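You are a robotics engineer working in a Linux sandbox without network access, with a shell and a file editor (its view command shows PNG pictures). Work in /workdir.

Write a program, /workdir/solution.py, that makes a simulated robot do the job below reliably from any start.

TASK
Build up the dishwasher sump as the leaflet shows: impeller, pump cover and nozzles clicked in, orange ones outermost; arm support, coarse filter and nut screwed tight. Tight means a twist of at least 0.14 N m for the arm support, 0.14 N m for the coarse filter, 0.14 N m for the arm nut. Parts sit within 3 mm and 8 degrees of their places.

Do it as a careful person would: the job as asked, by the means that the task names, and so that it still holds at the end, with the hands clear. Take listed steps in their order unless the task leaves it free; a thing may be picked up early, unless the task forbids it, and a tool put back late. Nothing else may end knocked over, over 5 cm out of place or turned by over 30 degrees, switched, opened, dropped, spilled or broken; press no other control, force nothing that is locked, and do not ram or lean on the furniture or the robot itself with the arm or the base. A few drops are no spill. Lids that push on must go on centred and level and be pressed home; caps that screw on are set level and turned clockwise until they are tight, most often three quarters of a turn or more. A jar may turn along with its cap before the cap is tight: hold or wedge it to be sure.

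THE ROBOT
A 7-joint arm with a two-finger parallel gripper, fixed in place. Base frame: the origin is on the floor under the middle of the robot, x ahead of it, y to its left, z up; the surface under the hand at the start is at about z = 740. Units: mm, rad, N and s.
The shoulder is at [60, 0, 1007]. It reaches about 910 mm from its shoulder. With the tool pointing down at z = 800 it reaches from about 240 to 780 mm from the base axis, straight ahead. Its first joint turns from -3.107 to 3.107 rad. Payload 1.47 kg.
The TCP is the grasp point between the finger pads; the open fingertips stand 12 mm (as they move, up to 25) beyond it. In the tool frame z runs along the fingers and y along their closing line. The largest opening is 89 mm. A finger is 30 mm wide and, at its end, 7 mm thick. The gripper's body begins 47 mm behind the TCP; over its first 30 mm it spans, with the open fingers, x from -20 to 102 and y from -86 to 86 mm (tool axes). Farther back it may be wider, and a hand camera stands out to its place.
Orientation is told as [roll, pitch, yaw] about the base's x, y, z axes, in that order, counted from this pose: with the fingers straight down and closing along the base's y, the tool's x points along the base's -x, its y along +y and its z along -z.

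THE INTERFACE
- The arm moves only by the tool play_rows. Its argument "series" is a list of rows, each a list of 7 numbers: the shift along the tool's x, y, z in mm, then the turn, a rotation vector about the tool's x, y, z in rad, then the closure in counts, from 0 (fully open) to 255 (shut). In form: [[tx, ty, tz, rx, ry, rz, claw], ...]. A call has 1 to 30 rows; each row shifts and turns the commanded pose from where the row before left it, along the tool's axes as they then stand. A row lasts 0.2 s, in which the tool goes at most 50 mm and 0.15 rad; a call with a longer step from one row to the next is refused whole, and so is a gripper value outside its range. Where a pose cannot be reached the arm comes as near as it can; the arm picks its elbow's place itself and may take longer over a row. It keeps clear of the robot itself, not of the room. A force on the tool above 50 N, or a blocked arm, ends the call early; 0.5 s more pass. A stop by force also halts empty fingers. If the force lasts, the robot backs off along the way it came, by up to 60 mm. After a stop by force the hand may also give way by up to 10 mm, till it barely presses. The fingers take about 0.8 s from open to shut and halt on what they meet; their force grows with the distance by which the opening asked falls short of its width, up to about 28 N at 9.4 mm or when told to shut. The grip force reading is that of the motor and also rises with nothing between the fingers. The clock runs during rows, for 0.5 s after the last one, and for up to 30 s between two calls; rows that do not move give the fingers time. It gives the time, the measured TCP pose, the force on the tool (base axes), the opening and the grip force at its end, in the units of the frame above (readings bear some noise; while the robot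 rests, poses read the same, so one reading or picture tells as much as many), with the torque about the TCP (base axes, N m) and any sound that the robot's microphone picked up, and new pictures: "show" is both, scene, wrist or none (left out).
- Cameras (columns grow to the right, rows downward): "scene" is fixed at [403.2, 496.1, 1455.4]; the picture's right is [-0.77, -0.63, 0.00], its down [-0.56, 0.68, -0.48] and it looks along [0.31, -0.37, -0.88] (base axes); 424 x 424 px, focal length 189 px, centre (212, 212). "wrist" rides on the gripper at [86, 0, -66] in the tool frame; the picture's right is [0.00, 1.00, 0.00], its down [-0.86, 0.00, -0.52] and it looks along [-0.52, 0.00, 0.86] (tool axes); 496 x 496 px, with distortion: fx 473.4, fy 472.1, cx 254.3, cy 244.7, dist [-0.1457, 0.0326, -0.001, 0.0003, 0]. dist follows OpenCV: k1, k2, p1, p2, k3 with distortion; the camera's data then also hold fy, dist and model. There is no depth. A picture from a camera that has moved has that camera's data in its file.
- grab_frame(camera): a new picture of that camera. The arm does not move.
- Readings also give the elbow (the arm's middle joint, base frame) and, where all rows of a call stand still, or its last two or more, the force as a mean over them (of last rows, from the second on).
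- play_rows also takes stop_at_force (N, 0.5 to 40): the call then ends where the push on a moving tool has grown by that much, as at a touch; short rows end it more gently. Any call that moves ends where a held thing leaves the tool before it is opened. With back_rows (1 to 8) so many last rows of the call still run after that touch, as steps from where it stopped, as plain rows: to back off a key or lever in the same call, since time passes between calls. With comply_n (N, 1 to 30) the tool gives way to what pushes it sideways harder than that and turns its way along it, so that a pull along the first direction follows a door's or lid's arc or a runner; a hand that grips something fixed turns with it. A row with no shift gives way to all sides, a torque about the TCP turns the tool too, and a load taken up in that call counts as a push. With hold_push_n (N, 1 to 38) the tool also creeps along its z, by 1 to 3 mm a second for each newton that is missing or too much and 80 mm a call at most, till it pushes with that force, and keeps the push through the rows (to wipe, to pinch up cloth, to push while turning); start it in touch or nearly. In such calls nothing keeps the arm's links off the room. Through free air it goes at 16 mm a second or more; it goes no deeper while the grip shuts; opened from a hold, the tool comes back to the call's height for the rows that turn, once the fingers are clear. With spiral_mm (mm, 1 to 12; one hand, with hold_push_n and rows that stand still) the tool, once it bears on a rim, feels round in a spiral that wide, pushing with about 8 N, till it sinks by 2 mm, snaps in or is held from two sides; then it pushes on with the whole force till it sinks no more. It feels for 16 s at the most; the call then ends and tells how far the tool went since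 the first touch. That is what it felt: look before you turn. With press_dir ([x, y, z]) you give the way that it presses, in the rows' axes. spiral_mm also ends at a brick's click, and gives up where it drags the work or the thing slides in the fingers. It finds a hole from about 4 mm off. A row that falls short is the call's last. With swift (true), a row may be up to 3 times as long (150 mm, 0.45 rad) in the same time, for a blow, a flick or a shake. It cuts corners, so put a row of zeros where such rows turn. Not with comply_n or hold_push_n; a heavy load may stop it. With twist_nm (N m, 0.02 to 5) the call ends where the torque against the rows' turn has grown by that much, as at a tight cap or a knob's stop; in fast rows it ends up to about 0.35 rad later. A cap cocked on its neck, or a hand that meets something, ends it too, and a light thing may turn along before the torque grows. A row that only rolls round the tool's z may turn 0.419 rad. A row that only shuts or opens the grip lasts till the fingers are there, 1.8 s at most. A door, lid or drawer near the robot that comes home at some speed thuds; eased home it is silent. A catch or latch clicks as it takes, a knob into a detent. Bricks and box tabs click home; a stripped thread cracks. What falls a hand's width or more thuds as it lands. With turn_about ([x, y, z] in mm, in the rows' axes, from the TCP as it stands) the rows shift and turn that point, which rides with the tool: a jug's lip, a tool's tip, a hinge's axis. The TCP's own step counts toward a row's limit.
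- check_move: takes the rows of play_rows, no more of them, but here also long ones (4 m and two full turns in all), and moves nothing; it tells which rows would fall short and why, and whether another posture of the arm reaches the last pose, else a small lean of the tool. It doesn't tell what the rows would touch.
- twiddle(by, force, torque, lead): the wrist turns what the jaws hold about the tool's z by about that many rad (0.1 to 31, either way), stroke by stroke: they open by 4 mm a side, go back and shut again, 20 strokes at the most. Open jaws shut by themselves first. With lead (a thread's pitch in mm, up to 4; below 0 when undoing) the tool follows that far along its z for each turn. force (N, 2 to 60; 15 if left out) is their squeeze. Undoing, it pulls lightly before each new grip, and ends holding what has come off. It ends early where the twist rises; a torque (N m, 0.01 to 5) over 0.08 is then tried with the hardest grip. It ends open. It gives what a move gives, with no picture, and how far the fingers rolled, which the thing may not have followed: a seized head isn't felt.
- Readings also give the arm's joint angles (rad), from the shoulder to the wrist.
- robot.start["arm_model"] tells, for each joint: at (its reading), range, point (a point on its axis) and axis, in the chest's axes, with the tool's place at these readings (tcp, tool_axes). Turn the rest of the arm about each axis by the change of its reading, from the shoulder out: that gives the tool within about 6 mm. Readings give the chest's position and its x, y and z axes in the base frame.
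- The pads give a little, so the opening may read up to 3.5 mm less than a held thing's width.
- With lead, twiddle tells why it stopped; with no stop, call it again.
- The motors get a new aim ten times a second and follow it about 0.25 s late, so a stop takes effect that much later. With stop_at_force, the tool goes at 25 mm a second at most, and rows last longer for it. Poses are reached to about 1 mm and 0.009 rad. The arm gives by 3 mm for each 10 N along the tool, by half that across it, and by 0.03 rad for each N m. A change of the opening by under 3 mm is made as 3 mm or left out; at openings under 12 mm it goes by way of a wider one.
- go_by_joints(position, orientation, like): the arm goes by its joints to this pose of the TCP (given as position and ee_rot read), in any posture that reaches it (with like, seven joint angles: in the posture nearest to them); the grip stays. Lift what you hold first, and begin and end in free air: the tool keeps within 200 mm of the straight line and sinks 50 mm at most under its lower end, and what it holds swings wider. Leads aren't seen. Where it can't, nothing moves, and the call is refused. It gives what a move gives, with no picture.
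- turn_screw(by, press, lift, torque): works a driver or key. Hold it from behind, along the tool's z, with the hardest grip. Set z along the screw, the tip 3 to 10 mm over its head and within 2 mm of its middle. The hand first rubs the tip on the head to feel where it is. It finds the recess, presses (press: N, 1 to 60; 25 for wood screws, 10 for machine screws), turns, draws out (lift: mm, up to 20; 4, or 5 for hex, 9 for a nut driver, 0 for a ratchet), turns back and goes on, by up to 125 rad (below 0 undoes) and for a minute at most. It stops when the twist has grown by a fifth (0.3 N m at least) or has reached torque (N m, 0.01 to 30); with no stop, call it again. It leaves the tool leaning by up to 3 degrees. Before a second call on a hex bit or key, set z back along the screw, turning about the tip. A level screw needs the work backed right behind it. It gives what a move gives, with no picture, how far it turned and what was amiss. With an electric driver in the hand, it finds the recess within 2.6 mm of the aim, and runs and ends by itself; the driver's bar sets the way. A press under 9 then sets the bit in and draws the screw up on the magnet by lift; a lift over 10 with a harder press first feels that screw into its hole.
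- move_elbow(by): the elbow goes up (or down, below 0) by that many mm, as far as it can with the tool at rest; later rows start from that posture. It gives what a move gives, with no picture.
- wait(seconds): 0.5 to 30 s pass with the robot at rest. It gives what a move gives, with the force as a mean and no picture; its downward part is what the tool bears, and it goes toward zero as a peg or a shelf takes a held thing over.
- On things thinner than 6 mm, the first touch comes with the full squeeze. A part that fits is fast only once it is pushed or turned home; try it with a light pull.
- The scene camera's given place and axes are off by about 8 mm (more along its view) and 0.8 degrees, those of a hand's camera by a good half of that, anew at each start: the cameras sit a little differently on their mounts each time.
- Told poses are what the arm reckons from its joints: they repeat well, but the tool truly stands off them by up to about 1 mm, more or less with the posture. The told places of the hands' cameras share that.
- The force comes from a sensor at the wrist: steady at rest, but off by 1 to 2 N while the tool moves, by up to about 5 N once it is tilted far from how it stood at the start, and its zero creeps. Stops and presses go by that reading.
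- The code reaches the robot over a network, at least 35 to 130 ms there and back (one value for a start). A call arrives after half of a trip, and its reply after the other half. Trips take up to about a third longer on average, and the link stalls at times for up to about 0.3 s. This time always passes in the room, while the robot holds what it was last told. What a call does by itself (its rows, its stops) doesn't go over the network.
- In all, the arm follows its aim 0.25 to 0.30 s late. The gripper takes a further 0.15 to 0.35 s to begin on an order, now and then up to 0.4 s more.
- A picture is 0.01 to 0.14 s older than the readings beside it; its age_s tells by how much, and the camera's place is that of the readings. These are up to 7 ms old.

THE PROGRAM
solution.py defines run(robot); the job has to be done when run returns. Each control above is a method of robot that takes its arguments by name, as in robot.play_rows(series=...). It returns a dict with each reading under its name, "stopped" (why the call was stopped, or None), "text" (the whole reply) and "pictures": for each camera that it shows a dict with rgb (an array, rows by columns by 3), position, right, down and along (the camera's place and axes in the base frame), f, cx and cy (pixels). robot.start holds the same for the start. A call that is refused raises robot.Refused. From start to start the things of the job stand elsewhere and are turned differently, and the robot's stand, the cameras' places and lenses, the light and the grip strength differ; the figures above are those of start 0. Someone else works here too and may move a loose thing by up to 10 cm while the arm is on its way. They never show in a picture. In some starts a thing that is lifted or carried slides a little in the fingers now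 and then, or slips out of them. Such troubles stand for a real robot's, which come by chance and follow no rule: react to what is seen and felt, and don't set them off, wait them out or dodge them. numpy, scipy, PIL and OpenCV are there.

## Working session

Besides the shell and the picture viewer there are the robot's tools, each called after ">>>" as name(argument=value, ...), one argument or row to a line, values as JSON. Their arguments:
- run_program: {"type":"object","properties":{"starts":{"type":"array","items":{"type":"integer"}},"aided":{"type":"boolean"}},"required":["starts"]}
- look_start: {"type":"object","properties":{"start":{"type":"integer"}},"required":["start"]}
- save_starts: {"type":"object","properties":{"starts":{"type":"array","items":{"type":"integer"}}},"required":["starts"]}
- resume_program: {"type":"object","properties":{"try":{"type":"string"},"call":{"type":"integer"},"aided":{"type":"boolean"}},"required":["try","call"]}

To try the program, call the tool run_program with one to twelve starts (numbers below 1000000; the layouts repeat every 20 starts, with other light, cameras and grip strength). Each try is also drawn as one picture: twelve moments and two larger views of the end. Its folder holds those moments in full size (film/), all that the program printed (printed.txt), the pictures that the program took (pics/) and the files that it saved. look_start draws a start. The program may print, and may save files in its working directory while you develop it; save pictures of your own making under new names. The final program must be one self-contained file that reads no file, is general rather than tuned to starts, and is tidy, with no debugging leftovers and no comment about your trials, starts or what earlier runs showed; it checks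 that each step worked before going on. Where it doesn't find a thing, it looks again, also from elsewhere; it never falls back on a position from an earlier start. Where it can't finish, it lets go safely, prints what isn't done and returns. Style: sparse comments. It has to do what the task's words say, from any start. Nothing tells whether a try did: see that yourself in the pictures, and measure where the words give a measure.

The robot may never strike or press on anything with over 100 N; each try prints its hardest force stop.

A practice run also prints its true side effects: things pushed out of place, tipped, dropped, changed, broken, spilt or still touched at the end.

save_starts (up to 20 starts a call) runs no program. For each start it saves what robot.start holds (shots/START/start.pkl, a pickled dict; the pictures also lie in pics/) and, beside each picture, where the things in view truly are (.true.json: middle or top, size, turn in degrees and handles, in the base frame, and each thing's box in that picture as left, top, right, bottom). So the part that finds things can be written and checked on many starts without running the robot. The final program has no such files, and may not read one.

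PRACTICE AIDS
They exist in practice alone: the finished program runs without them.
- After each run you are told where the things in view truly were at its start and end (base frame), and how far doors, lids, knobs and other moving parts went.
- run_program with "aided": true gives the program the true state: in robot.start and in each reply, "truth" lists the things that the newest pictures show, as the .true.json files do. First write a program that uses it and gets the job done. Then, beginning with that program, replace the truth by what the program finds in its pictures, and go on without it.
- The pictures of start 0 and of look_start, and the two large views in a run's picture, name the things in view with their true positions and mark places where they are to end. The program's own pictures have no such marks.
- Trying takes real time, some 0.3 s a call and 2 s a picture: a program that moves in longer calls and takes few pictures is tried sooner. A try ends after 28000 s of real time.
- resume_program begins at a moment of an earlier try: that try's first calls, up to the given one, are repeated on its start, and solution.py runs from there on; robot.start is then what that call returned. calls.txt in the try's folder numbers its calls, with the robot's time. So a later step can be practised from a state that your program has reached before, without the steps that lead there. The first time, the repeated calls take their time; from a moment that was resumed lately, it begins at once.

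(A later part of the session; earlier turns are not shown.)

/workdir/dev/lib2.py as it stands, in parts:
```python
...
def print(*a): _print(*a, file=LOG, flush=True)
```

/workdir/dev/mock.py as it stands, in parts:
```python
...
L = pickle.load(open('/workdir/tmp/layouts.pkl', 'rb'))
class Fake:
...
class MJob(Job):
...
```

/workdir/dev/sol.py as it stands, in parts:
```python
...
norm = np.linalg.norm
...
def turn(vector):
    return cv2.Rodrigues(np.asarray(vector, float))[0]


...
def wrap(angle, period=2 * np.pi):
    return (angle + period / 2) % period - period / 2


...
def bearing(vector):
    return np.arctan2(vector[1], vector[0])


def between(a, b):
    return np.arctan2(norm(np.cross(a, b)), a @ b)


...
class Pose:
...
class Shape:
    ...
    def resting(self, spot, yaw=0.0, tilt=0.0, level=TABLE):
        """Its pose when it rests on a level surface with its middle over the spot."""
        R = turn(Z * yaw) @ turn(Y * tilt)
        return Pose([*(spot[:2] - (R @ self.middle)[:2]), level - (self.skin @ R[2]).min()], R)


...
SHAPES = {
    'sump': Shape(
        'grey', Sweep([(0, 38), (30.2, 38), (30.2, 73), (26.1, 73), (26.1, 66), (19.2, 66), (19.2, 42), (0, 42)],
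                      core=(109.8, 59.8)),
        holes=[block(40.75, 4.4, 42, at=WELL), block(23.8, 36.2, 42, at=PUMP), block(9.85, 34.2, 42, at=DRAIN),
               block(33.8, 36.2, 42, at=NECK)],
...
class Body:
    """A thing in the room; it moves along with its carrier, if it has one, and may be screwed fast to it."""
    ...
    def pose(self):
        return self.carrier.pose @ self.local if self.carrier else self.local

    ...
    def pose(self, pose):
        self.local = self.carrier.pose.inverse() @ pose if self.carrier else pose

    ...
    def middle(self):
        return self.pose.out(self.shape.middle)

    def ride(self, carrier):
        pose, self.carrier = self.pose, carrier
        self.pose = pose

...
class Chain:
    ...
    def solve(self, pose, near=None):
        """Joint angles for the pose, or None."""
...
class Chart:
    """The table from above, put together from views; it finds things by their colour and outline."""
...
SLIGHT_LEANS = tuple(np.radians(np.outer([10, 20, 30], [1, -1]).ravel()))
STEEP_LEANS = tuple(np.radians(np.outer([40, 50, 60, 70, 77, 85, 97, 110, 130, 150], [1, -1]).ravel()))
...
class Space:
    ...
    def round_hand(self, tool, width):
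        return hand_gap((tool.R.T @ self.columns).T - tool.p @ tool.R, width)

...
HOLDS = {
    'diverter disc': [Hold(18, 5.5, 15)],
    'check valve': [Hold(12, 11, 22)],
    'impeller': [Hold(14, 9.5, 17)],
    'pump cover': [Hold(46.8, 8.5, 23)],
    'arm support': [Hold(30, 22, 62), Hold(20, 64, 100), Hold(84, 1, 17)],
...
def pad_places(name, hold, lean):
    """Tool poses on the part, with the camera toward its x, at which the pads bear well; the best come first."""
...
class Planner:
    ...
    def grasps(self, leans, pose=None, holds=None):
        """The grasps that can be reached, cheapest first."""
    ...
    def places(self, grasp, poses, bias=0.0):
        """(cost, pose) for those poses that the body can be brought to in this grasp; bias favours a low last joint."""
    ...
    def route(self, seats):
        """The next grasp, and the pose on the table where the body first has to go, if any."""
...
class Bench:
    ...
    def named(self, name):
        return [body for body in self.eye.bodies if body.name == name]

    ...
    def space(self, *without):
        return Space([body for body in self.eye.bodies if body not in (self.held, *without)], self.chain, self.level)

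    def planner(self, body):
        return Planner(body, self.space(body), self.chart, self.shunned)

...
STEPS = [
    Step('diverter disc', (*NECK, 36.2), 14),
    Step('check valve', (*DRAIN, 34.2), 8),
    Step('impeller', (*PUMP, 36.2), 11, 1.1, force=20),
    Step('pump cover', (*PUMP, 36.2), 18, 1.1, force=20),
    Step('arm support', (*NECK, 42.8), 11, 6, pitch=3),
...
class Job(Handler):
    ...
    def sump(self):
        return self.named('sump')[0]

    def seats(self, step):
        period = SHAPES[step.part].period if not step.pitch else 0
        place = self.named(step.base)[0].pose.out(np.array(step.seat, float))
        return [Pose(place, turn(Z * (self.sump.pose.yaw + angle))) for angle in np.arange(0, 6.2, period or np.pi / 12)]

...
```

```bash
cd /workdir; grep -H "route spray arm" runs/0{1[6-9],2}*/log.txt | cut -c1-220; cd dev; cat > t44.py <<'EOF'
from mock import *
for k in map(int, sys.argv[1:]):
    r = Fake(k); job = r.job = MJob(r)
    job.eye.bodies = [Body(n, Pose(p, R)) for n, p, R in L[k]['bodies']]; job.chart = Chart.__new__(Chart); job.chart.table = L[k]['table']
    for st in STEPS[:9]:
        b = job.named(st.part)[0]; b.pose = job.seats(st)[0]; b.ride(job.sump)
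    b = job.named('spray arm')[0]; P = job.planner(b)
    G = P.grasps((0, *SLIGHT_LEANS, *STEEP_LEANS))
    print(k, b.middle, 'reach %.0f' % norm(b.middle[:2]), 'rel yaw %.0f' % np.degrees(wrap(b.pose.yaw - bearing(b.middle), np.pi)), 'sump', job.sump.middle, 'rel %.0f' % np.degrees(wrap(job.sump.pose.yaw - bearing(job.sump.middle), np.pi)))
    print('   ', [(round(np.degrees(g.lean)), round(g.cost, 1), len(P.places(g, job.seats(STEPS[9])))) for g in G if g.hold.width == 48], 'hub', [(round(np.degrees(g.lean)), round(g.cost, 1)) for g in G if g.hold.width != 48][:3])
    print('   room', [round(P.space.round_hand(b.pose @ Pose(R=turn(Z * h)) @ pad_places('spray arm', HOLDS['spray arm'][0], 0)[0][1], w), 1) for h in (0, np.pi) for w in (55, 62)], 'ik', [job.chain.solve(b.pose @ Pose(R=turn(Z * h)) @ pad_places('spray arm', HOLDS['spray arm'][0], 0)[0][1]) is not None for h in (0, np.pi)])
EOF
export OMP_NUM_THREADS=1 OPENBLAS_NUM_THREADS=1; python3 t44.py $(seq 0 19)
```

```text
runs/016_start45/log.txt:[236 524] route spray arm [376.32 110.22 749.16] Hold(width=38, low=16.8, high=20, across=None) 0.0 3.9912650002962584 None
runs/016_start46/log.txt:[251 547] route spray arm [410.59 -61.63 749.3 ] Hold(width=48, low=2, high=16, across=1.5707963267948966) 0.0 2.1352822425714666 None
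runs/022_start61/log.txt:[223 560] route spray arm [295.94  -1.32 749.74] Hold(width=48, low=2, high=16, across=1.5707963267948966) -20.0 2.9634964857229167 None
runs/022_start64/log.txt:[234 557] route spray arm [342.65 271.65 749.55] Hold(width=38, low=16.8, high=20, across=None) 0.0 4.1009848692806825 None
runs/022_start67/log.txt:[236 562] route spray arm [485.31  99.75 749.91] Hold(width=48, low=2, high=16, across=1.5707963267948966) 0.0 2.1179903422633704 None
runs/022_start68/log.txt:[262 617] route spray arm [386.67 181.05 749.95] Hold(width=48, low=2, high=16, across=1.5707963267948966) 0.0 0.9898431721997578 None
runs/022_start69/log.txt:[217 528] route spray arm [279.3   61.22 749.97] Hold(width=48, low=2, high=16, across=1.5707963267948966) -20.0 4.1513574627706085 None
runs/022_start74/log.txt:[255 593] route spray arm [434.5  100.81 749.39] Hold(width=48, low=2, high=16, across=1.5707963267948966) 0.0 2.1302513233361697 None
runs/022_start76/log.txt:[216 517] route spray arm [383.09 198.73 748.91] Hold(width=48, low=2, high=16, across=1.5707963267948966) 0.0 0.9855627988451017 None
runs/022_start77/log.txt:[242 595] route spray arm [ 282.14 -147.41  749.31] Hold(width=48, low=2, high=16, across=1.5707963267948966) -20.0 1.4068404981810292 None
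runs/023_start100/log.txt:[150 395] route spray arm [384.2  100.46 749.2 ] Hold(width=38, low=16.8, high=20, across=None) 0.0 3.4495463961342177 None
runs/023_start102/log.txt:[174 457] route spray arm [272.86 259.57 750.45] Hold(width=48, low=2, high=16, across=1.5707963267948966) 0.0 0.9931728747264441 None
runs/023_start102/log.txt:[178 468] route spray arm [341.37 273.95 750.45] Hold(width=38, low=16.8, high=20, across=None) 0.0 3.751201128522441 None
runs/023_start103/log.txt:[154 397] route spray arm [371.63 161.38 750.19] Hold(width=48, low=2, high=16, across=1.5707963267948966) 0.0 0.9887169227305763 None
runs/025_start113/log.txt:[156 436] route spray arm [365.04  87.41 748.56] Hold(width=48, low=2, high=16, across=1.5707963267948966) 0.0 1.1449146764670117 None
runs/025_start115/log.txt:[171 458] route spray arm [486.13 150.92 750.92] Hold(width=48, low=2, high=16, across=1.5707963267948966) 0.0 1.2091357385991777 None
runs/025_start118/log.txt:[146 411] route spray arm [344.79  50.19 750.55] Hold(width=38, low=16.8, high=20, across=None) 0.0 5.185960710802993 None
runs/025_start119/log.txt:[155 424] route spray arm [349.29  47.18 749.79] Hold(width=38, low=16.8, high=20, across=None) 0.0 4.378741107608924 None
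0 [384.59 100.76 750.  ] reach 398 rel yaw 75 sump [549.04  -5.97 776.5 ] rel -87
    [(60, np.float64(3.6), 2), (50, np.float64(4.1), 2), (40, np.float64(5.3), 2), (60, np.float64(6.6), 2), (50, np.float64(7.6), 2)] hub [(0, np.float64(3.8)), (0, np.float64(3.9)), (0, np.float64(3.9))]
   room [np.float64(0.3), np.float64(-1.0), np.float64(0.3), np.float64(-1.0)] ik [True, True]
1 [295.28  -2.4  750.  ] reach 295 rel yaw -89 sump [516.22  28.1  776.5 ] rel 84
    [(40, np.float64(3.0), 2), (-20, np.float64(3.0), 2), (40, np.float64(3.0), 2), (-20, np.float64(3.0), 2), (30, np.float64(3.1), 2), (50, np.float64(3.1), 2), (50, np.float64(3.1), 2), (30, np.float64(3.2), 2), (20, np.float64(3.3), 2), (20, np.float64(3.3), 2), (60, np.float64(3.5), 2), (60, np.float64(3.5), 2)] hub [(-30, np.float64(5.6)), (-30, np.float64(5.6)), (-30, np.float64(5.8))]
   room [25.0, 25.0, 25.0, 25.0] ik [False, False]
2 [272.16 258.55 750.  ] reach 375 rel yaw 76 sump [428.07 385.08 776.5 ] rel 87
    [(0, np.float64(1.0), 2), (0, np.float64(1.0), 2), (-10, np.float64(1.3), 2), (-20, np.float64(1.4), 2), (-10, np.float64(1.5), 2), (10, np.float64(1.5), 2), (10, np.float64(1.5), 2), (-20, np.float64(1.6), 2), (20, np.float64(1.7), 2), (20, np.float64(1.9), 2), (30, np.float64(2.1), 2), (30, np.float64(2.3), 2), (40, np.float64(2.6), 2), (40, np.float64(2.7), 2), (50, np.float64(3.0), 2), (50, np.float64(3.0), 2), (60, np.float64(3.4), 2), (60, np.float64(3.5), 2)] hub [(0, np.float64(3.8)), (0, np.float64(3.8)), (0, np.float64(3.8))]
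   room [25.0, 25.0, 25.0, 25.0] ik [True, True]
3 [370.68 159.97 750.  ] reach 404 rel yaw 67 sump [612.39 158.19 776.5 ] rel 78
    [(0, np.float64(1.0), 2), (0, np.float64(1.0), 2), (-10, np.float64(1.3), 2), (10, np.float64(1.3), 2), (-10, np.float64(1.3), 2), (-20, np.float64(1.4), 2), (10, np.float64(1.6), 2), (-20, np.float64(1.6), 2), (20, np.float64(1.6), 2), (20, np.float64(2.0), 2), (30, np.float64(2.1), 2), (30, np.float64(2.3), 2), (40, np.float64(2.7), 2), (40, np.float64(2.7), 2), (50, np.float64(3.0), 1), (50, np.float64(3.1), 1), (60, np.float64(3.5), 1), (60, np.float64(3.7), 1)] hub [(0, np.float64(3.8)), (0, np.float64(3.8)), (0, np.float64(3.8))]
   room [25.0, 25.0, 25.0, 25.0] ik [True, True]
4 [342.85 271.87 750.  ] reach 438 rel yaw -83 sump [513.29 362.88 776.5 ] rel 8
    [] hub [(0, np.float64(4.5)), (0, np.float64(4.9)), (0, np.float64(5.0))]
   room [np.float64(-3.3), np.float64(-3.3), np.float64(-5.0), np.float64(-5.0)] ik [True, True]
5 [377.04 109.38 750.  ] reach 393 rel yaw 75 sump [537.12  66.24 776.5 ] rel -88
    [] hub [(0, np.float64(4.4)), (0, np.float64(4.5)), (0, np.float64(4.8))]
   room [np.float64(-1.0), np.float64(-1.0), np.float64(-1.0), np.float64(-1.0)] ik [True, True]
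6 [412.15 -61.91 750.  ] reach 417 rel yaw -85 sump [580.67   1.57 776.5 ] rel 88
    [(0, np.float64(1.9), 2), (0, np.float64(1.9), 2), (-10, np.float64(2.2), 2), (10, np.float64(2.2), 2), (-10, np.float64(2.3), 2), (-20, np.float64(2.3), 2), (10, np.float64(2.3), 2), (-20, np.float64(2.4), 2), (20, np.float64(2.5), 2), (20, np.float64(2.5), 2), (30, np.float64(3.0), 2), (30, np.float64(3.0), 2), (40, np.float64(3.4), 2), (40, np.float64(3.7), 2), (50, np.float64(3.7), 2), (60, np.float64(4.1), 2), (50, np.float64(4.3), 2), (60, np.float64(5.5), 2)] hub [(0, np.float64(3.9)), (0, np.float64(3.9)), (0, np.float64(3.9))]
   room [np.float64(6.6), np.float64(3.1), np.float64(6.6), np.float64(3.1)] ik [True, True]
7 [485.94 100.55 750.  ] reach 496 rel yaw 78 sump [650.92 100.57 776.5 ] rel 81
    [(0, np.float64(2.1), 2), (0, np.float64(2.1), 2), (-10, np.float64(2.4), 2), (-10, np.float64(2.4), 2), (10, np.float64(2.4), 2), (10, np.float64(2.4), 2), (-20, np.float64(2.5), 2), (-20, np.float64(2.5), 2), (20, np.float64(2.6), 2), (20, np.float64(2.7), 2), (30, np.float64(2.8), 2), (30, np.float64(3.1), 2), (40, np.float64(3.4), 2), (40, np.float64(3.5), 2), (50, np.float64(3.8), 2), (50, np.float64(3.8), 2), (60, np.float64(4.2), 2), (60, np.float64(4.3), 2)] hub [(0, np.float64(3.9)), (0, np.float64(3.9)), (0, np.float64(3.9))]
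   room [np.float64(5.5), np.float64(2.0), np.float64(5.5), np.float64(2.0)] ik [True, True]
8 [386.63 182.1  750.  ] reach 427 rel yaw 68 sump [642.47 223.18 776.5 ] rel 59
    [(0, np.float64(1.0), 2), (0, np.float64(1.0), 2), (-10, np.float64(1.3), 2), (10, np.float64(1.3), 2), (-10, np.float64(1.3), 2), (-20, np.float64(1.4), 2), (-20, np.float64(1.4), 2), (20, np.float64(1.5), 2), (10, np.float64(1.5), 2), (30, np.float64(1.8), 2), (20, np.float64(1.9), 2), (30, np.float64(2.2), 2), (40, np.float64(2.4), 1), (40, np.float64(2.6), 1), (50, np.float64(2.9), 1), (50, np.float64(3.0), 1), (60, np.float64(3.3), 1), (60, np.float64(3.4), 1)] hub [(0, np.float64(3.8)), (0, np.float64(3.8)), (0, np.float64(3.8))]
   room [25.0, 25.0, 25.0, 25.0] ik [True, True]
9 [279.59  61.72 750.  ] reach 286 rel yaw 75 sump [443.55 112.09 776.5 ] rel 77
    [(-20, np.float64(4.1), 2), (20, np.float64(4.7), 2), (-10, np.float64(4.7), 2), (30, np.float64(4.7), 2), (10, np.float64(4.8), 2), (50, np.float64(5.0), 2), (40, np.float64(5.2), 2), (40, np.float64(7.4), 2)] hub [(-30, np.float64(6.7)), (30, np.float64(6.8)), (-30, np.float64(6.8))]
   room [np.float64(4.5), np.float64(1.2), np.float64(4.5), np.float64(1.2)] ik [False, False]
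10 [446.53  35.02 750.  ] reach 448 rel yaw 89 sump [591.83  61.32 776.5 ] rel 86
    [] hub [(0, np.float64(4.1)), (0, np.float64(4.4)), (0, np.float64(4.7))]
   room [np.float64(-1.0), np.float64(-1.0), np.float64(-1.0), np.float64(-1.0)] ik [True, True]
11 [330.9  123.88 750.  ] reach 353 rel yaw 63 sump [504.66  98.15 776.5 ] rel 78
    [(-10, np.float64(1.5), 2), (0, np.float64(1.6), 2), (0, np.float64(1.7), 2), (-20, np.float64(1.7), 2), (10, np.float64(1.9), 2), (20, np.float64(2.3), 2), (10, np.float64(2.5), 2), (-10, np.float64(2.5), 2), (-20, np.float64(2.7), 2), (20, np.float64(2.7), 2), (30, np.float64(2.8), 2), (30, np.float64(3.1), 2), (40, np.float64(3.4), 2), (40, np.float64(3.6), 2), (50, np.float64(3.9), 2), (50, np.float64(4.1), 2), (60, np.float64(4.1), 2), (60, np.float64(4.5), 2)] hub [(0, np.float64(4.3)), (0, np.float64(4.3)), (0, np.float64(4.3))]
   room [np.float64(13.6), np.float64(10.1), np.float64(13.6), np.float64(10.1)] ik [True, True]
12 [484.44  -0.52 750.  ] reach 484 rel yaw -90 sump [614.99  -3.96 776.5 ] rel -90
    [] hub [(0, np.float64(5.4)), (0, np.float64(5.4)), (30, np.float64(6.3))]
   room [np.float64(-5.0), np.float64(-5.0), np.float64(-5.0), np.float64(-5.0)] ik [True, True]
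13 [366.71  88.76 750.  ] reach 377 rel yaw 66 sump [579.62 208.31 776.5 ] rel 70
    [(0, np.float64(1.1), 2), (0, np.float64(1.2), 2), (-10, np.float64(1.3), 2), (-20, np.float64(1.4), 2), (10, np.float64(1.6), 2), (-10, np.float64(1.7), 2), (10, np.float64(1.7), 2), (-20, np.float64(2.0), 2), (20, np.float64(2.0), 2), (20, np.float64(2.0), 2), (30, np.float64(2.3), 2), (30, np.float64(2.5), 2), (40, np.float64(2.7), 2), (40, np.float64(3.0), 2), (50, np.float64(3.1), 2), (50, np.float64(3.4), 2), (60, np.float64(3.4), 2), (60, np.float64(3.7), 2)] hub [(0, np.float64(3.9)), (0, np.float64(3.9)), (0, np.float64(3.9))]
   room [25.0, 25.0, 25.0, 25.0] ik [True, True]
14 [436.11  99.93 750.  ] reach 447 rel yaw 77 sump [600.86  99.98 776.5 ] rel 81
    [(0, np.float64(2.1), 2), (0, np.float64(2.1), 2), (-10, np.float64(2.4), 2), (-10, np.float64(2.4), 2), (10, np.float64(2.4), 2), (10, np.float64(2.5), 2), (-20, np.float64(2.5), 2), (-20, np.float64(2.6), 2), (20, np.float64(2.6), 2), (20, np.float64(2.9), 2), (30, np.float64(3.0), 2), (30, np.float64(3.2), 2), (40, np.float64(3.5), 2), (40, np.float64(3.7), 2), (50, np.float64(4.0), 2), (50, np.float64(4.0), 2), (60, np.float64(4.4), 2), (60, np.float64(4.4), 2)] hub [(0, np.float64(3.9)), (0, np.float64(3.9)), (0, np.float64(3.9))]
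   room [np.float64(5.2), np.float64(1.7), np.float64(5.2), np.float64(1.7)] ik [True, True]
15 [485.04 149.8  750.  ] reach 508 rel yaw 73 sump [664.62 143.48 776.5 ] rel 64
    [(0, np.float64(1.1), 2), (0, np.float64(1.1), 2), (-10, np.float64(1.4), 2), (10, np.float64(1.4), 2), (-20, np.float64(1.5), 2), (-10, np.float64(1.6), 2), (10, np.float64(1.6), 2), (20, np.float64(1.7), 2), (-20, np.float64(1.8), 2), (20, np.float64(1.9), 2), (30, np.float64(2.0), 2), (40, np.float64(2.4), 1), (30, np.float64(2.5), 2), (50, np.float64(2.8), 1), (60, np.float64(3.3), 1), (40, np.float64(4.0), 1)] hub [(0, np.float64(3.8)), (0, np.float64(3.8)), (0, np.float64(3.8))]
   room [np.float64(14.3), np.float64(11.0), np.float64(14.3), np.float64(11.0)] ik [True, True]
16 [384.66 200.34 750.  ] reach 434 rel yaw 63 sump [566.8  196.31 776.5 ] rel 72
    [(0, np.float64(1.0), 2), (0, np.float64(1.0), 2), (-10, np.float64(1.3), 2), (10, np.float64(1.3), 2), (-10, np.float64(1.3), 2), (-20, np.float64(1.4), 2), (-20, np.float64(1.4), 2), (20, np.float64(1.5), 2), (10, np.float64(1.6), 2), (30, np.float64(1.8), 2), (20, np.float64(2.0), 2), (30, np.float64(2.3), 2), (40, np.float64(2.5), 2), (40, np.float64(2.7), 2), (50, np.float64(3.0), 2), (50, np.float64(3.1), 2), (60, np.float64(3.4), 2), (60, np.float64(3.5), 2)] hub [(0, np.float64(3.8)), (0, np.float64(3.8)), (0, np.float64(3.8))]
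   room [np.float64(18.1), np.float64(15.4), np.float64(18.1), np.float64(15.4)] ik [True, True]
17 [ 283.3  -147.06  750.  ] reach 319 rel yaw -63 sump [486.97  -3.67 776.5 ] rel -6
    [(-20, np.float64(1.4), 1), (-10, np.float64(1.7), 1), (20, np.float64(2.1), 1), (10, np.float64(2.2), 1), (0, np.float64(2.3), 1), (30, np.float64(2.5), 1), (0, np.float64(2.8), 1), (40, np.float64(2.9), 1), (50, np.float64(3.2), 1), (10, np.float64(3.3), 1), (60, np.float64(3.5), 0), (-10, np.float64(3.7), 1)] hub [(0, np.float64(5.1)), (0, np.float64(5.1)), (0, np.float64(5.1))]
   room [np.float64(6.7), np.float64(6.7), 25.0, 25.0] ik [True, True]
18 [346.28  50.41 750.  ] reach 350 rel yaw 81 sump [481.12  24.96 776.5 ] rel 88
    [] hub [(0, np.float64(5.5)), (0, np.float64(5.6))]
   room [np.float64(-5.0), np.float64(-5.0), np.float64(-5.0), np.float64(-5.0)] ik [True, True]
19 [349.04  48.26 750.  ] reach 352 rel yaw 77 sump [553.98  34.22 776.5 ] rel 87
    [(-20, np.float64(1.4), 2), (-10, np.float64(1.5), 2), (10, np.float64(1.6), 2), (0, np.float64(1.6), 2), (0, np.float64(1.6), 2), (20, np.float64(1.9), 2), (-20, np.float64(2.0), 2), (20, np.float64(2.1), 2), (-10, np.float64(2.1), 2), (10, np.float64(2.1), 2), (30, np.float64(2.3), 2), (30, np.float64(2.5), 2), (40, np.float64(2.7), 2), (40, np.float64(2.9), 2), (50, np.float64(3.1), 2), (50, np.float64(3.1), 2), (60, np.float64(3.6), 2), (60, np.float64(3.8), 2)] hub [(0, np.float64(4.4)), (0, np.float64(4.4)), (0, np.float64(4.4))]
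   room [np.float64(17.0), np.float64(14.1), np.float64(17.0), np.float64(14.1)] ik [True, True]
```

```bash
cd /workdir; cat dev/lg.sh; dev/lg.sh 025_start118 146 166 | cut -c1-200; echo; dev/lg.sh 022_start64 234 246 | cut -c1-200;  echo; dev/lg.sh 025_start119 155 166 | cut -c1-200; echo;  dev/lg.sh 023_start100 150 160 | cut -c1-200
```

```text
#!/bin/bash
# lg.sh RUN FROM TO: compact log of calls FROM..TO
awk -v a=$2 -v b=$3 '{n=substr($1,2)+0; if (n>=a && n<=b) print}' /workdir/runs/$1/log.txt | grep -v "\] way \|\] landed" | sed "s/play_ //; s/'series': //; s/stop_at_force/saf/; s/, 'show': 'wrist'/ pic/; s/; the commanded pose.*//; s/the force on the tool chang//; s/  */ /g; s/ moved \[[^]]*\]//" | cut -c1-${4:-190}
[146 411] . {4 pic} p [420.6, 117.4, 1023.3] F [-0.2 0.3 0.1] T [0.03, 0.02, 0.0] w 88.7 
[146 411] DROP bearing ring hover from [ 64.76 -0.52 162.63] to [ 65.3 0.63 110.45] tilt 0 seat (65, 0, 106) 
[146 411] === STEP 9 spray arm after call 146 cpu 53
[146 411] route spray arm [344.79 50.19 750.55] Hold(width=38, low=16.8, high=20, across=None) 0.0 5.185960710802993 None
[147 413] . {1} p [420.7, 117.2, 1023.2] F [ 0.2 -0.1 0.2] T [0.04, -0.01, 0.0] w 52.0 
[148 420] . {29 pic} p [345.3, 49.5, 825.8] F [ 0.7 0.3 -0.4] T [0.02, 0.01, 0.0] w 52.0 
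[148 420] measure #32 spray arm share 0.74 tool [ 0.17 -0.16 -0. ] rot [ 0. -0. 0.16] ERR [-0.37 0.03 0.55] tilt 0.0/0.0 yaw 88.8/89.0
[149 421] . {1} p [345.1, 50.0, 812.2] F [0.2 0.1 0.7] T [0.01, 0.01, -0.01] w 52.0 
[150 423] . {6, 'saf': 9} p [345.0, 49.9, 781.0] F [0.2 0. 0.1] T [0.03, 0.0, -0.01] w 52.0 
[151 425] . {1} p [346.8, 50.3, 784.4] F [-0.8 -0.3 6.1] T [-0.01, 0.17, 0.0] w 0.0 
[152 427] . {1} p [347.0, 50.5, 784.3] F [ 0. -0.2 0.7] T [0.02, 0.0, -0.02] w 52.4 
[153 429] . {4} p [344.6, 49.6, 825.9] F [-0.2 -0.1 0.3] T [-0.01, 0.0, -0.02] w 52.4 
[153 429] TROUBLE the fingers did not close on the spray arm

[234 557] . {1 pic} p [560.8, 408.7, 915.6] F [-0.3 0.7 0.2] T [-0.12, -0.04, -0.01] w 44.1 
[234 557] seated #62 bearing ring share 0.69 tool [-0.54 -0.16 0.43] rot [0. 0. 0.] ERR [-0.49 -1.07 -0.88] tilt 0.0/0.0 yaw -62.0/177.0
[234 557] === STEP 9 spray arm after call 234 cpu 51
[234 557] route spray arm [342.65 271.65 749.55] Hold(width=38, low=16.8, high=20, across=None) 0.0 4.1009848692806825 None
[235 559] . {1} p [560.7, 408.6, 915.5] F [-0.3 0.7 0.2] T [-0.11, -0.03, -0.01] w 52.1 
[236 565] . {28 pic} p [342.7, 272.5, 825.2] F [ 0.2 0.9 -0.2] T [-0.1, -0.05, -0.01] w 52.1 
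[236 565] measure #63 spray arm share 0.77 tool [-0.1 -0.22 0. ] rot [0. 0. 0.17] ERR [-0.19 -0.54 -0.45] tilt 0.0/0.0 yaw 134.9/-45.0
[237 566] . {1} p [343.9, 272.5, 811.9] F [-0.2 0.7 0. ] T [-0.11, -0.02, -0.01] w 52.1 
[238 568] . {6, 'saf': 9} p [343.2, 272.4, 780.1] F [-0.3 0.6 0.2] T [-0.12, -0.03, -0.01] w 52.1 
[239 570] . {1} p [343.2, 272.4, 780.1] F [-0.4 0.6 0.5] T [-0.2, -0.13, -0.02] w 39.9 
[240 571] . {3} p [344.1, 273.4, 819.6] F [-0.3 0.7 -0.9] T [-0.12, -0.03, -0.02] w 39.9 
[241 576] . {19 pic} p [562.0, 407.5, 961.8] F [-0.1 0.6 -0.9] T [-0.12, -0.05, -0.02] w 39.9 
[241 576] still #64 spray arm share 0.51 tool [-0.16 -0.2 -0. ] rot [-0. 0. 0.06] ERR [-0.19 -0.19 0.24] tilt 0.3/0.0 yaw 43.1/-137.0
[241 576] slid #65 spray arm share 0.54 tool [-0.29 -0.21 0.23] rot [-0. 0.27 -0.01] ERR [-0.17 -0.33 0.01] tilt 0.2/0.0 yaw 43.2/-137.0
[241 576] base #66 sump share 0.63 tool [-0.15 0.03 0. ] rot [-0. 0. -0.32] ERR [ 0.57 -0.32 0.05] tilt 0.0/0.0 yaw 43.3/43.0
[242 578] . {2} p [561.3, 408.3, 943.1] F [-0.4 0.8 0.5] T [-0.12, -0.03, -0.01] w 0.0 STOP in row 2: the held thing left the tool
[242 578] TROUBLE a move was stopped in row 2: the held thing left the tool
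[243 579] . {3} p [561.4, 408.1, 942.8] F [-0.3 0.6 0.2] T [-0.12, -0.04, -0.01] w 0.0 
[243 579] LOST spray arm [561.07 408.44 912.24]
[244 582] . {12 pic} p [547.9, 344.7, 1023.2] F [-0.2 0.6 0.3] T [-0.13, 0.01, -0.06] w 0.0 
[245 583] . {4 pic} p [495.2, 408.9, 1022.1] F [-0.5 1. 0.1] T [-0.13, -0.04, -0.07] w 0.0 
[245 583] search spray arm None [561.07 408.44 912.24] []
[246 589] . {19 pic} p [-85.1, 342.1, 1138.5] F [-0.5 0.3 0.2] T [-0.15, -0.02, -0.01] w 0.0 

[155 424] . {4 pic} p [505.9, 11.3, 1022.3] F [0.2 0.2 0.1] T [0.07, 0.02, 0.04] w 88.4 
[155 424] DROP bearing ring hover from [ 65.32 -0.21 162.87] to [ 64.61 -0.24 111.21] tilt 0 seat (65, 0, 106) thudthud
[155 424] === STEP 9 spray arm after call 155 cpu 57
[155 424] route spray arm [349.29 47.18 749.79] Hold(width=38, low=16.8, high=20, across=None) 0.0 4.378741107608924 None
[156 427] . {1} p [505.8, 11.2, 1022.2] F [ 0.3 -0.2 0.2] T [0.03, 0.06, 0.03] w 52.5 
[157 432] . {25 pic} p [348.7, 47.1, 824.3] F [ 0.6 -0.4 -0.7] T [0.07, -0.02, 0.01] w 52.5 
[157 432] measure #32 spray arm share 0.73 tool [1.23 2.39 0. ] rot [ 0. 0. -0.84] ERR [-0.38 -0.44 -0.21] tilt 0.0/0.0 yaw 85.6/-94.0
[158 433] . {1} p [346.5, 47.9, 810.9] F [-0.4 -0.4 -0.1] T [0.08, -0.05, 0.01] w 52.5 
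[159 436] . {6, 'saf': 9} p [346.4, 47.5, 779.7] F [ 0.3 0. -0.1] T [-0.02, 0.05, 0.01] w 52.5 
[160 438] . {1} p [347.1, 47.9, 780.5] F [-0.1 0.1 2.1] T [0.09, 0.06, 0.03] w 40.0 
[161 439] . {3} p [346.9, 47.8, 819.5] F [-0.3 -0.1 -1.6] T [0.0, 0.03, 0.02] w 40.0 
[161 439] drop at 25 30
[162 445] . {29} p [554.1, -32.6, 960.9] F [ 0.1 -0.4 0. ] T [0.05, 0.0, 0.01] w 47.4 {'heard': 'thud, thud'} 
[163 447] . {4} p [554.1, -32.5, 961.0] F [-0.1 -0.4 0. ] T [0.04, 0.01, 0.01] w 47.4 
[164 448] . {5} p [554.1, -32.5, 1021.4] F [-0. -0. 0.3] T [0.01, 0.04, 0.0] w 47.4 
[165 450] . {1} p [554.1, -32.5, 1021.3] F [ 0.2 -0. 0.1] T [0.0, 0.01, 0.0] w 88.4 
[166 453] . {13 pic} p [554.1, 32.5, 1000.1] F [ 0.1 -0.2 -0. ] T [0.02, -0.03, 0.01] w 88.4 

[150 395] . {1 pic} p [552.3, -71.2, 916.1] F [ 0.2 -0.3 0.5] T [0.03, 0.03, 0.01] w 44.5 
[150 395] seated #40 bearing ring share 0.62 tool [-0.76 0.21 1.04] rot [0. 0. 0.] ERR [-1. 0.54 -1.85] tilt 0.0/0.0 yaw -72.6/-62.0
[150 395] === STEP 9 spray arm after call 150 cpu 48
[150 395] route spray arm [384.2 100.46 749.2 ] Hold(width=38, low=16.8, high=20, across=None) 0.0 3.4495463961342177 None
[151 397] . {1} p [552.2, -71.2, 916.1] F [ 0.2 -0.3 0.5] T [0.04, 0.04, 0.0] w 52.4 
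[152 403] . {27 pic} p [384.3, 100.6, 824.6] F [ 0.5 0.1 -0.1] T [0.02, 0.02, 0.01] w 52.4 
[152 403] measure #41 spray arm share 0.73 tool [ 0.16 -0.14 0. ] rot [0. 0. 0.09] ERR [-1. 0.48 -0.8 ] tilt 0.0/0.0 yaw 89.9/-90.0
[153 404] . {1} p [384.4, 100.0, 811.3] F [0.4 0.1 1. ] T [-0.01, 0.03, 0.01] w 52.4 
[154 407] . {6, 'saf': 9} p [384.2, 99.8, 780.0] F [ 0.3 -0.2 0.4] T [0.03, 0.05, 0.0] w 52.4 
[155 409] . {1} p [384.2, 99.8, 780.1] F [ 0.3 -0.2 0.7] T [0.01, 0.03, 0.03] w 38.3 
[156 410] . {3} p [384.5, 99.4, 819.5] F [ 0.6 -0.2 -0.8] T [0.02, 0.09, 0.0] w 38.3 
[157 418] . {30} p [551.8, -71.7, 962.3] F [ 0.4 -0.4 -0.6] T [0.04, 0.05, 0.01] w 38.3 
[158 419] . {2 pic} p [551.6, -71.4, 962.4] F [ 0.3 -0.2 -0.5] T [0.04, 0.04, 0.01] w 38.3 
[158 419] still #42 spray arm share 0.63 tool [-1.68 0.2 0. ] rot [-0. -0. -0.09] ERR [-0.25 0.01 -0.51] tilt 0.3/0.0 yaw -87.4/93.0
[158 419] sunk #43 spray arm share 0.51 tool [-0.36 -0. -3.04] rot [ 0. -1.28 0.23] ERR [ 0.86 -0.71 2.54] tilt 1.0/0.0 yaw -87.8/93.0
[158 419] slid #44 spray arm share 0.65 tool [-1.91 0.25 0.37] rot [ 0. -0.14 -0.03] ERR [-0.45 0.13 -0.88] tilt 0.2/0.0 yaw -87.5/93.0
[158 419] load [np.float64(0.51), np.float64(0.41), np.float64(0.51)]
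[158 419] base #45 sump share 0.66 tool [-0.06 0.26 0. ] rot [ 0. 0. -0.03] ERR [-1.14 0.37 -0.3 ] tilt 0.0/0.0 yaw -87.6/-88.0
[159 420] . {2} p [552.8, -72.1, 942.8] F [ 0.2 -0.1 -0.5] T [0.01, 0.03, 0.01] w 38.3 
[160 424] . {16, 'saf': 4} p [552.7, -72.5, 896.3] F [0.1 0.1 1. ] T [0.05, 0.04, 0.01] w 38.3 STOP in row 15: the force on the tool chan 
[160 424] contact [ 0.21 -0.51 0.2 ]
```

```bash
cd /workdir/dev; cat > t45.py <<'EOF'
from mock import *
k = 2
r = Fake(k); job = r.job = MJob(r)
job.eye.bodies = [Body(n, Pose(p, R)) for n, p, R in L[k]['bodies'] if n in ('sump', 'leaflet')]; job.chart = Chart.__new__(Chart); job.chart.table = L[k]['table']
for name in ('blue nozzle', 'check valve', 'arm nut'):
    sh = SHAPES[name]
    print(name, [(round(np.degrees(l)), len(pad_places(name, HOLDS[name][0], l))) for l in (0, *SLIGHT_LEANS, *STEEP_LEANS) if l >= 0])
    for tilt in sh.tilts:
        for yaw in (0, 1.57, 3.14):
            b = Body(name, sh.resting(np.array([450., 50]), yaw, tilt)); job.eye.bodies.append(b); P = job.planner(b)
            G = P.grasps((0, *SLIGHT_LEANS, *STEEP_LEANS)); kinds = sorted({abs(round(np.degrees(g.lean))) for g in G})
            try: g, rest = P.route([Pose([450, 250, 850])]); res = round(np.degrees(g.lean)), rest and round(np.degrees(between(rest.axis, Z)))
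            except Trouble as t: res = t
            print('  tilt', round(np.degrees(tilt)), yaw, kinds, res); job.eye.bodies.remove(b)
EOF
export OMP_NUM_THREADS=1 OPENBLAS_NUM_THREADS=1; python3 t45.py
```

```text
blue nozzle [(0, 4), (10, 181), (20, 174), (30, 168), (40, 163), (50, 159), (60, 157), (70, 159), (77, 6), (85, 12), (97, 0), (110, 157), (130, 155), (150, 163)]
  tilt 0 0 [0, 10, 20, 30, 40, 50, 60] (0, None)
  tilt 0 1.57 [0, 10, 20, 30, 40, 50, 60] (0, None)
  tilt 0 3.14 [0, 10, 20, 30, 40, 50, 60] (0, None)
  tilt 90 0 [60, 70, 85, 110] (85, 0)
  tilt 90 1.57 [40, 50, 60, 70, 85, 110, 130, 150] (85, 0)
  tilt 90 3.14 [70, 85, 110] (-110, 90)
  tilt 57 0 [10, 20, 30, 40, 50, 60, 70, 77, 85] (-20, 0)
  tilt 57 1.57 [10, 20, 30, 40, 50, 60, 70, 77, 85, 110] (-10, 0)
  tilt 57 3.14 [30, 40, 50, 60, 70, 77, 85, 110] (70, 0)
  tilt 130 0 [110, 130, 150] there is no way to take the blue nozzle
  tilt 130 1.57 [70, 110, 130, 150] (-70, 90)
  tilt 130 3.14 [110, 130, 150] there is no way to take the blue nozzle
  tilt 180 0 [130, 150] there is no way to take the blue nozzle
  tilt 180 1.57 [130, 150] there is no way to take the blue nozzle
  tilt 180 3.14 [130, 150] there is no way to take the blue nozzle
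check valve [(0, 6), (10, 77), (20, 64), (30, 47), (40, 31), (50, 20), (60, 21), (70, 23), (77, 22), (85, 23), (97, 12), (110, 29), (130, 2), (150, 0)]
  tilt 0 0 [0, 10, 20, 30, 40, 50, 60] (0, None)
  tilt 0 1.57 [0, 10, 20, 30, 40, 50, 60] (0, None)
  tilt 0 3.14 [0, 10, 20, 30, 40, 50, 60] (0, None)
  tilt 101 0 [97, 110] (97, 0)
  tilt 101 1.57 [97, 110] (97, 0)
  tilt 101 3.14 [97, 110] (-110, 101)
arm nut [(0, 6), (10, 198), (20, 191), (30, 183), (40, 174), (50, 169), (60, 164), (70, 160), (77, 22), (85, 21), (97, 11), (110, 156), (130, 163), (150, 174)]
  tilt 0 0 [0, 10, 20, 30, 40, 50, 60] (0, None)
  tilt 0 1.57 [0, 10, 20, 30, 40, 50, 60] (0, None)
  tilt 0 3.14 [0, 10, 20, 30, 40, 50, 60] (0, None)
  tilt 90 0 [40, 50, 60, 70, 77, 85, 97, 110] (97, 0)
  tilt 90 1.57 [30, 40, 50, 60, 70, 77, 85, 97, 110, 130, 150] (97, 0)
  tilt 90 3.14 [60, 70, 77, 85, 97, 110, 130] (97, 0)
  tilt 180 0 [130, 150] there is no way to take the arm nut
  tilt 180 1.57 [130, 150] there is no way to take the arm nut
  tilt 180 3.14 [130, 150] there is no way to take the arm nut
```

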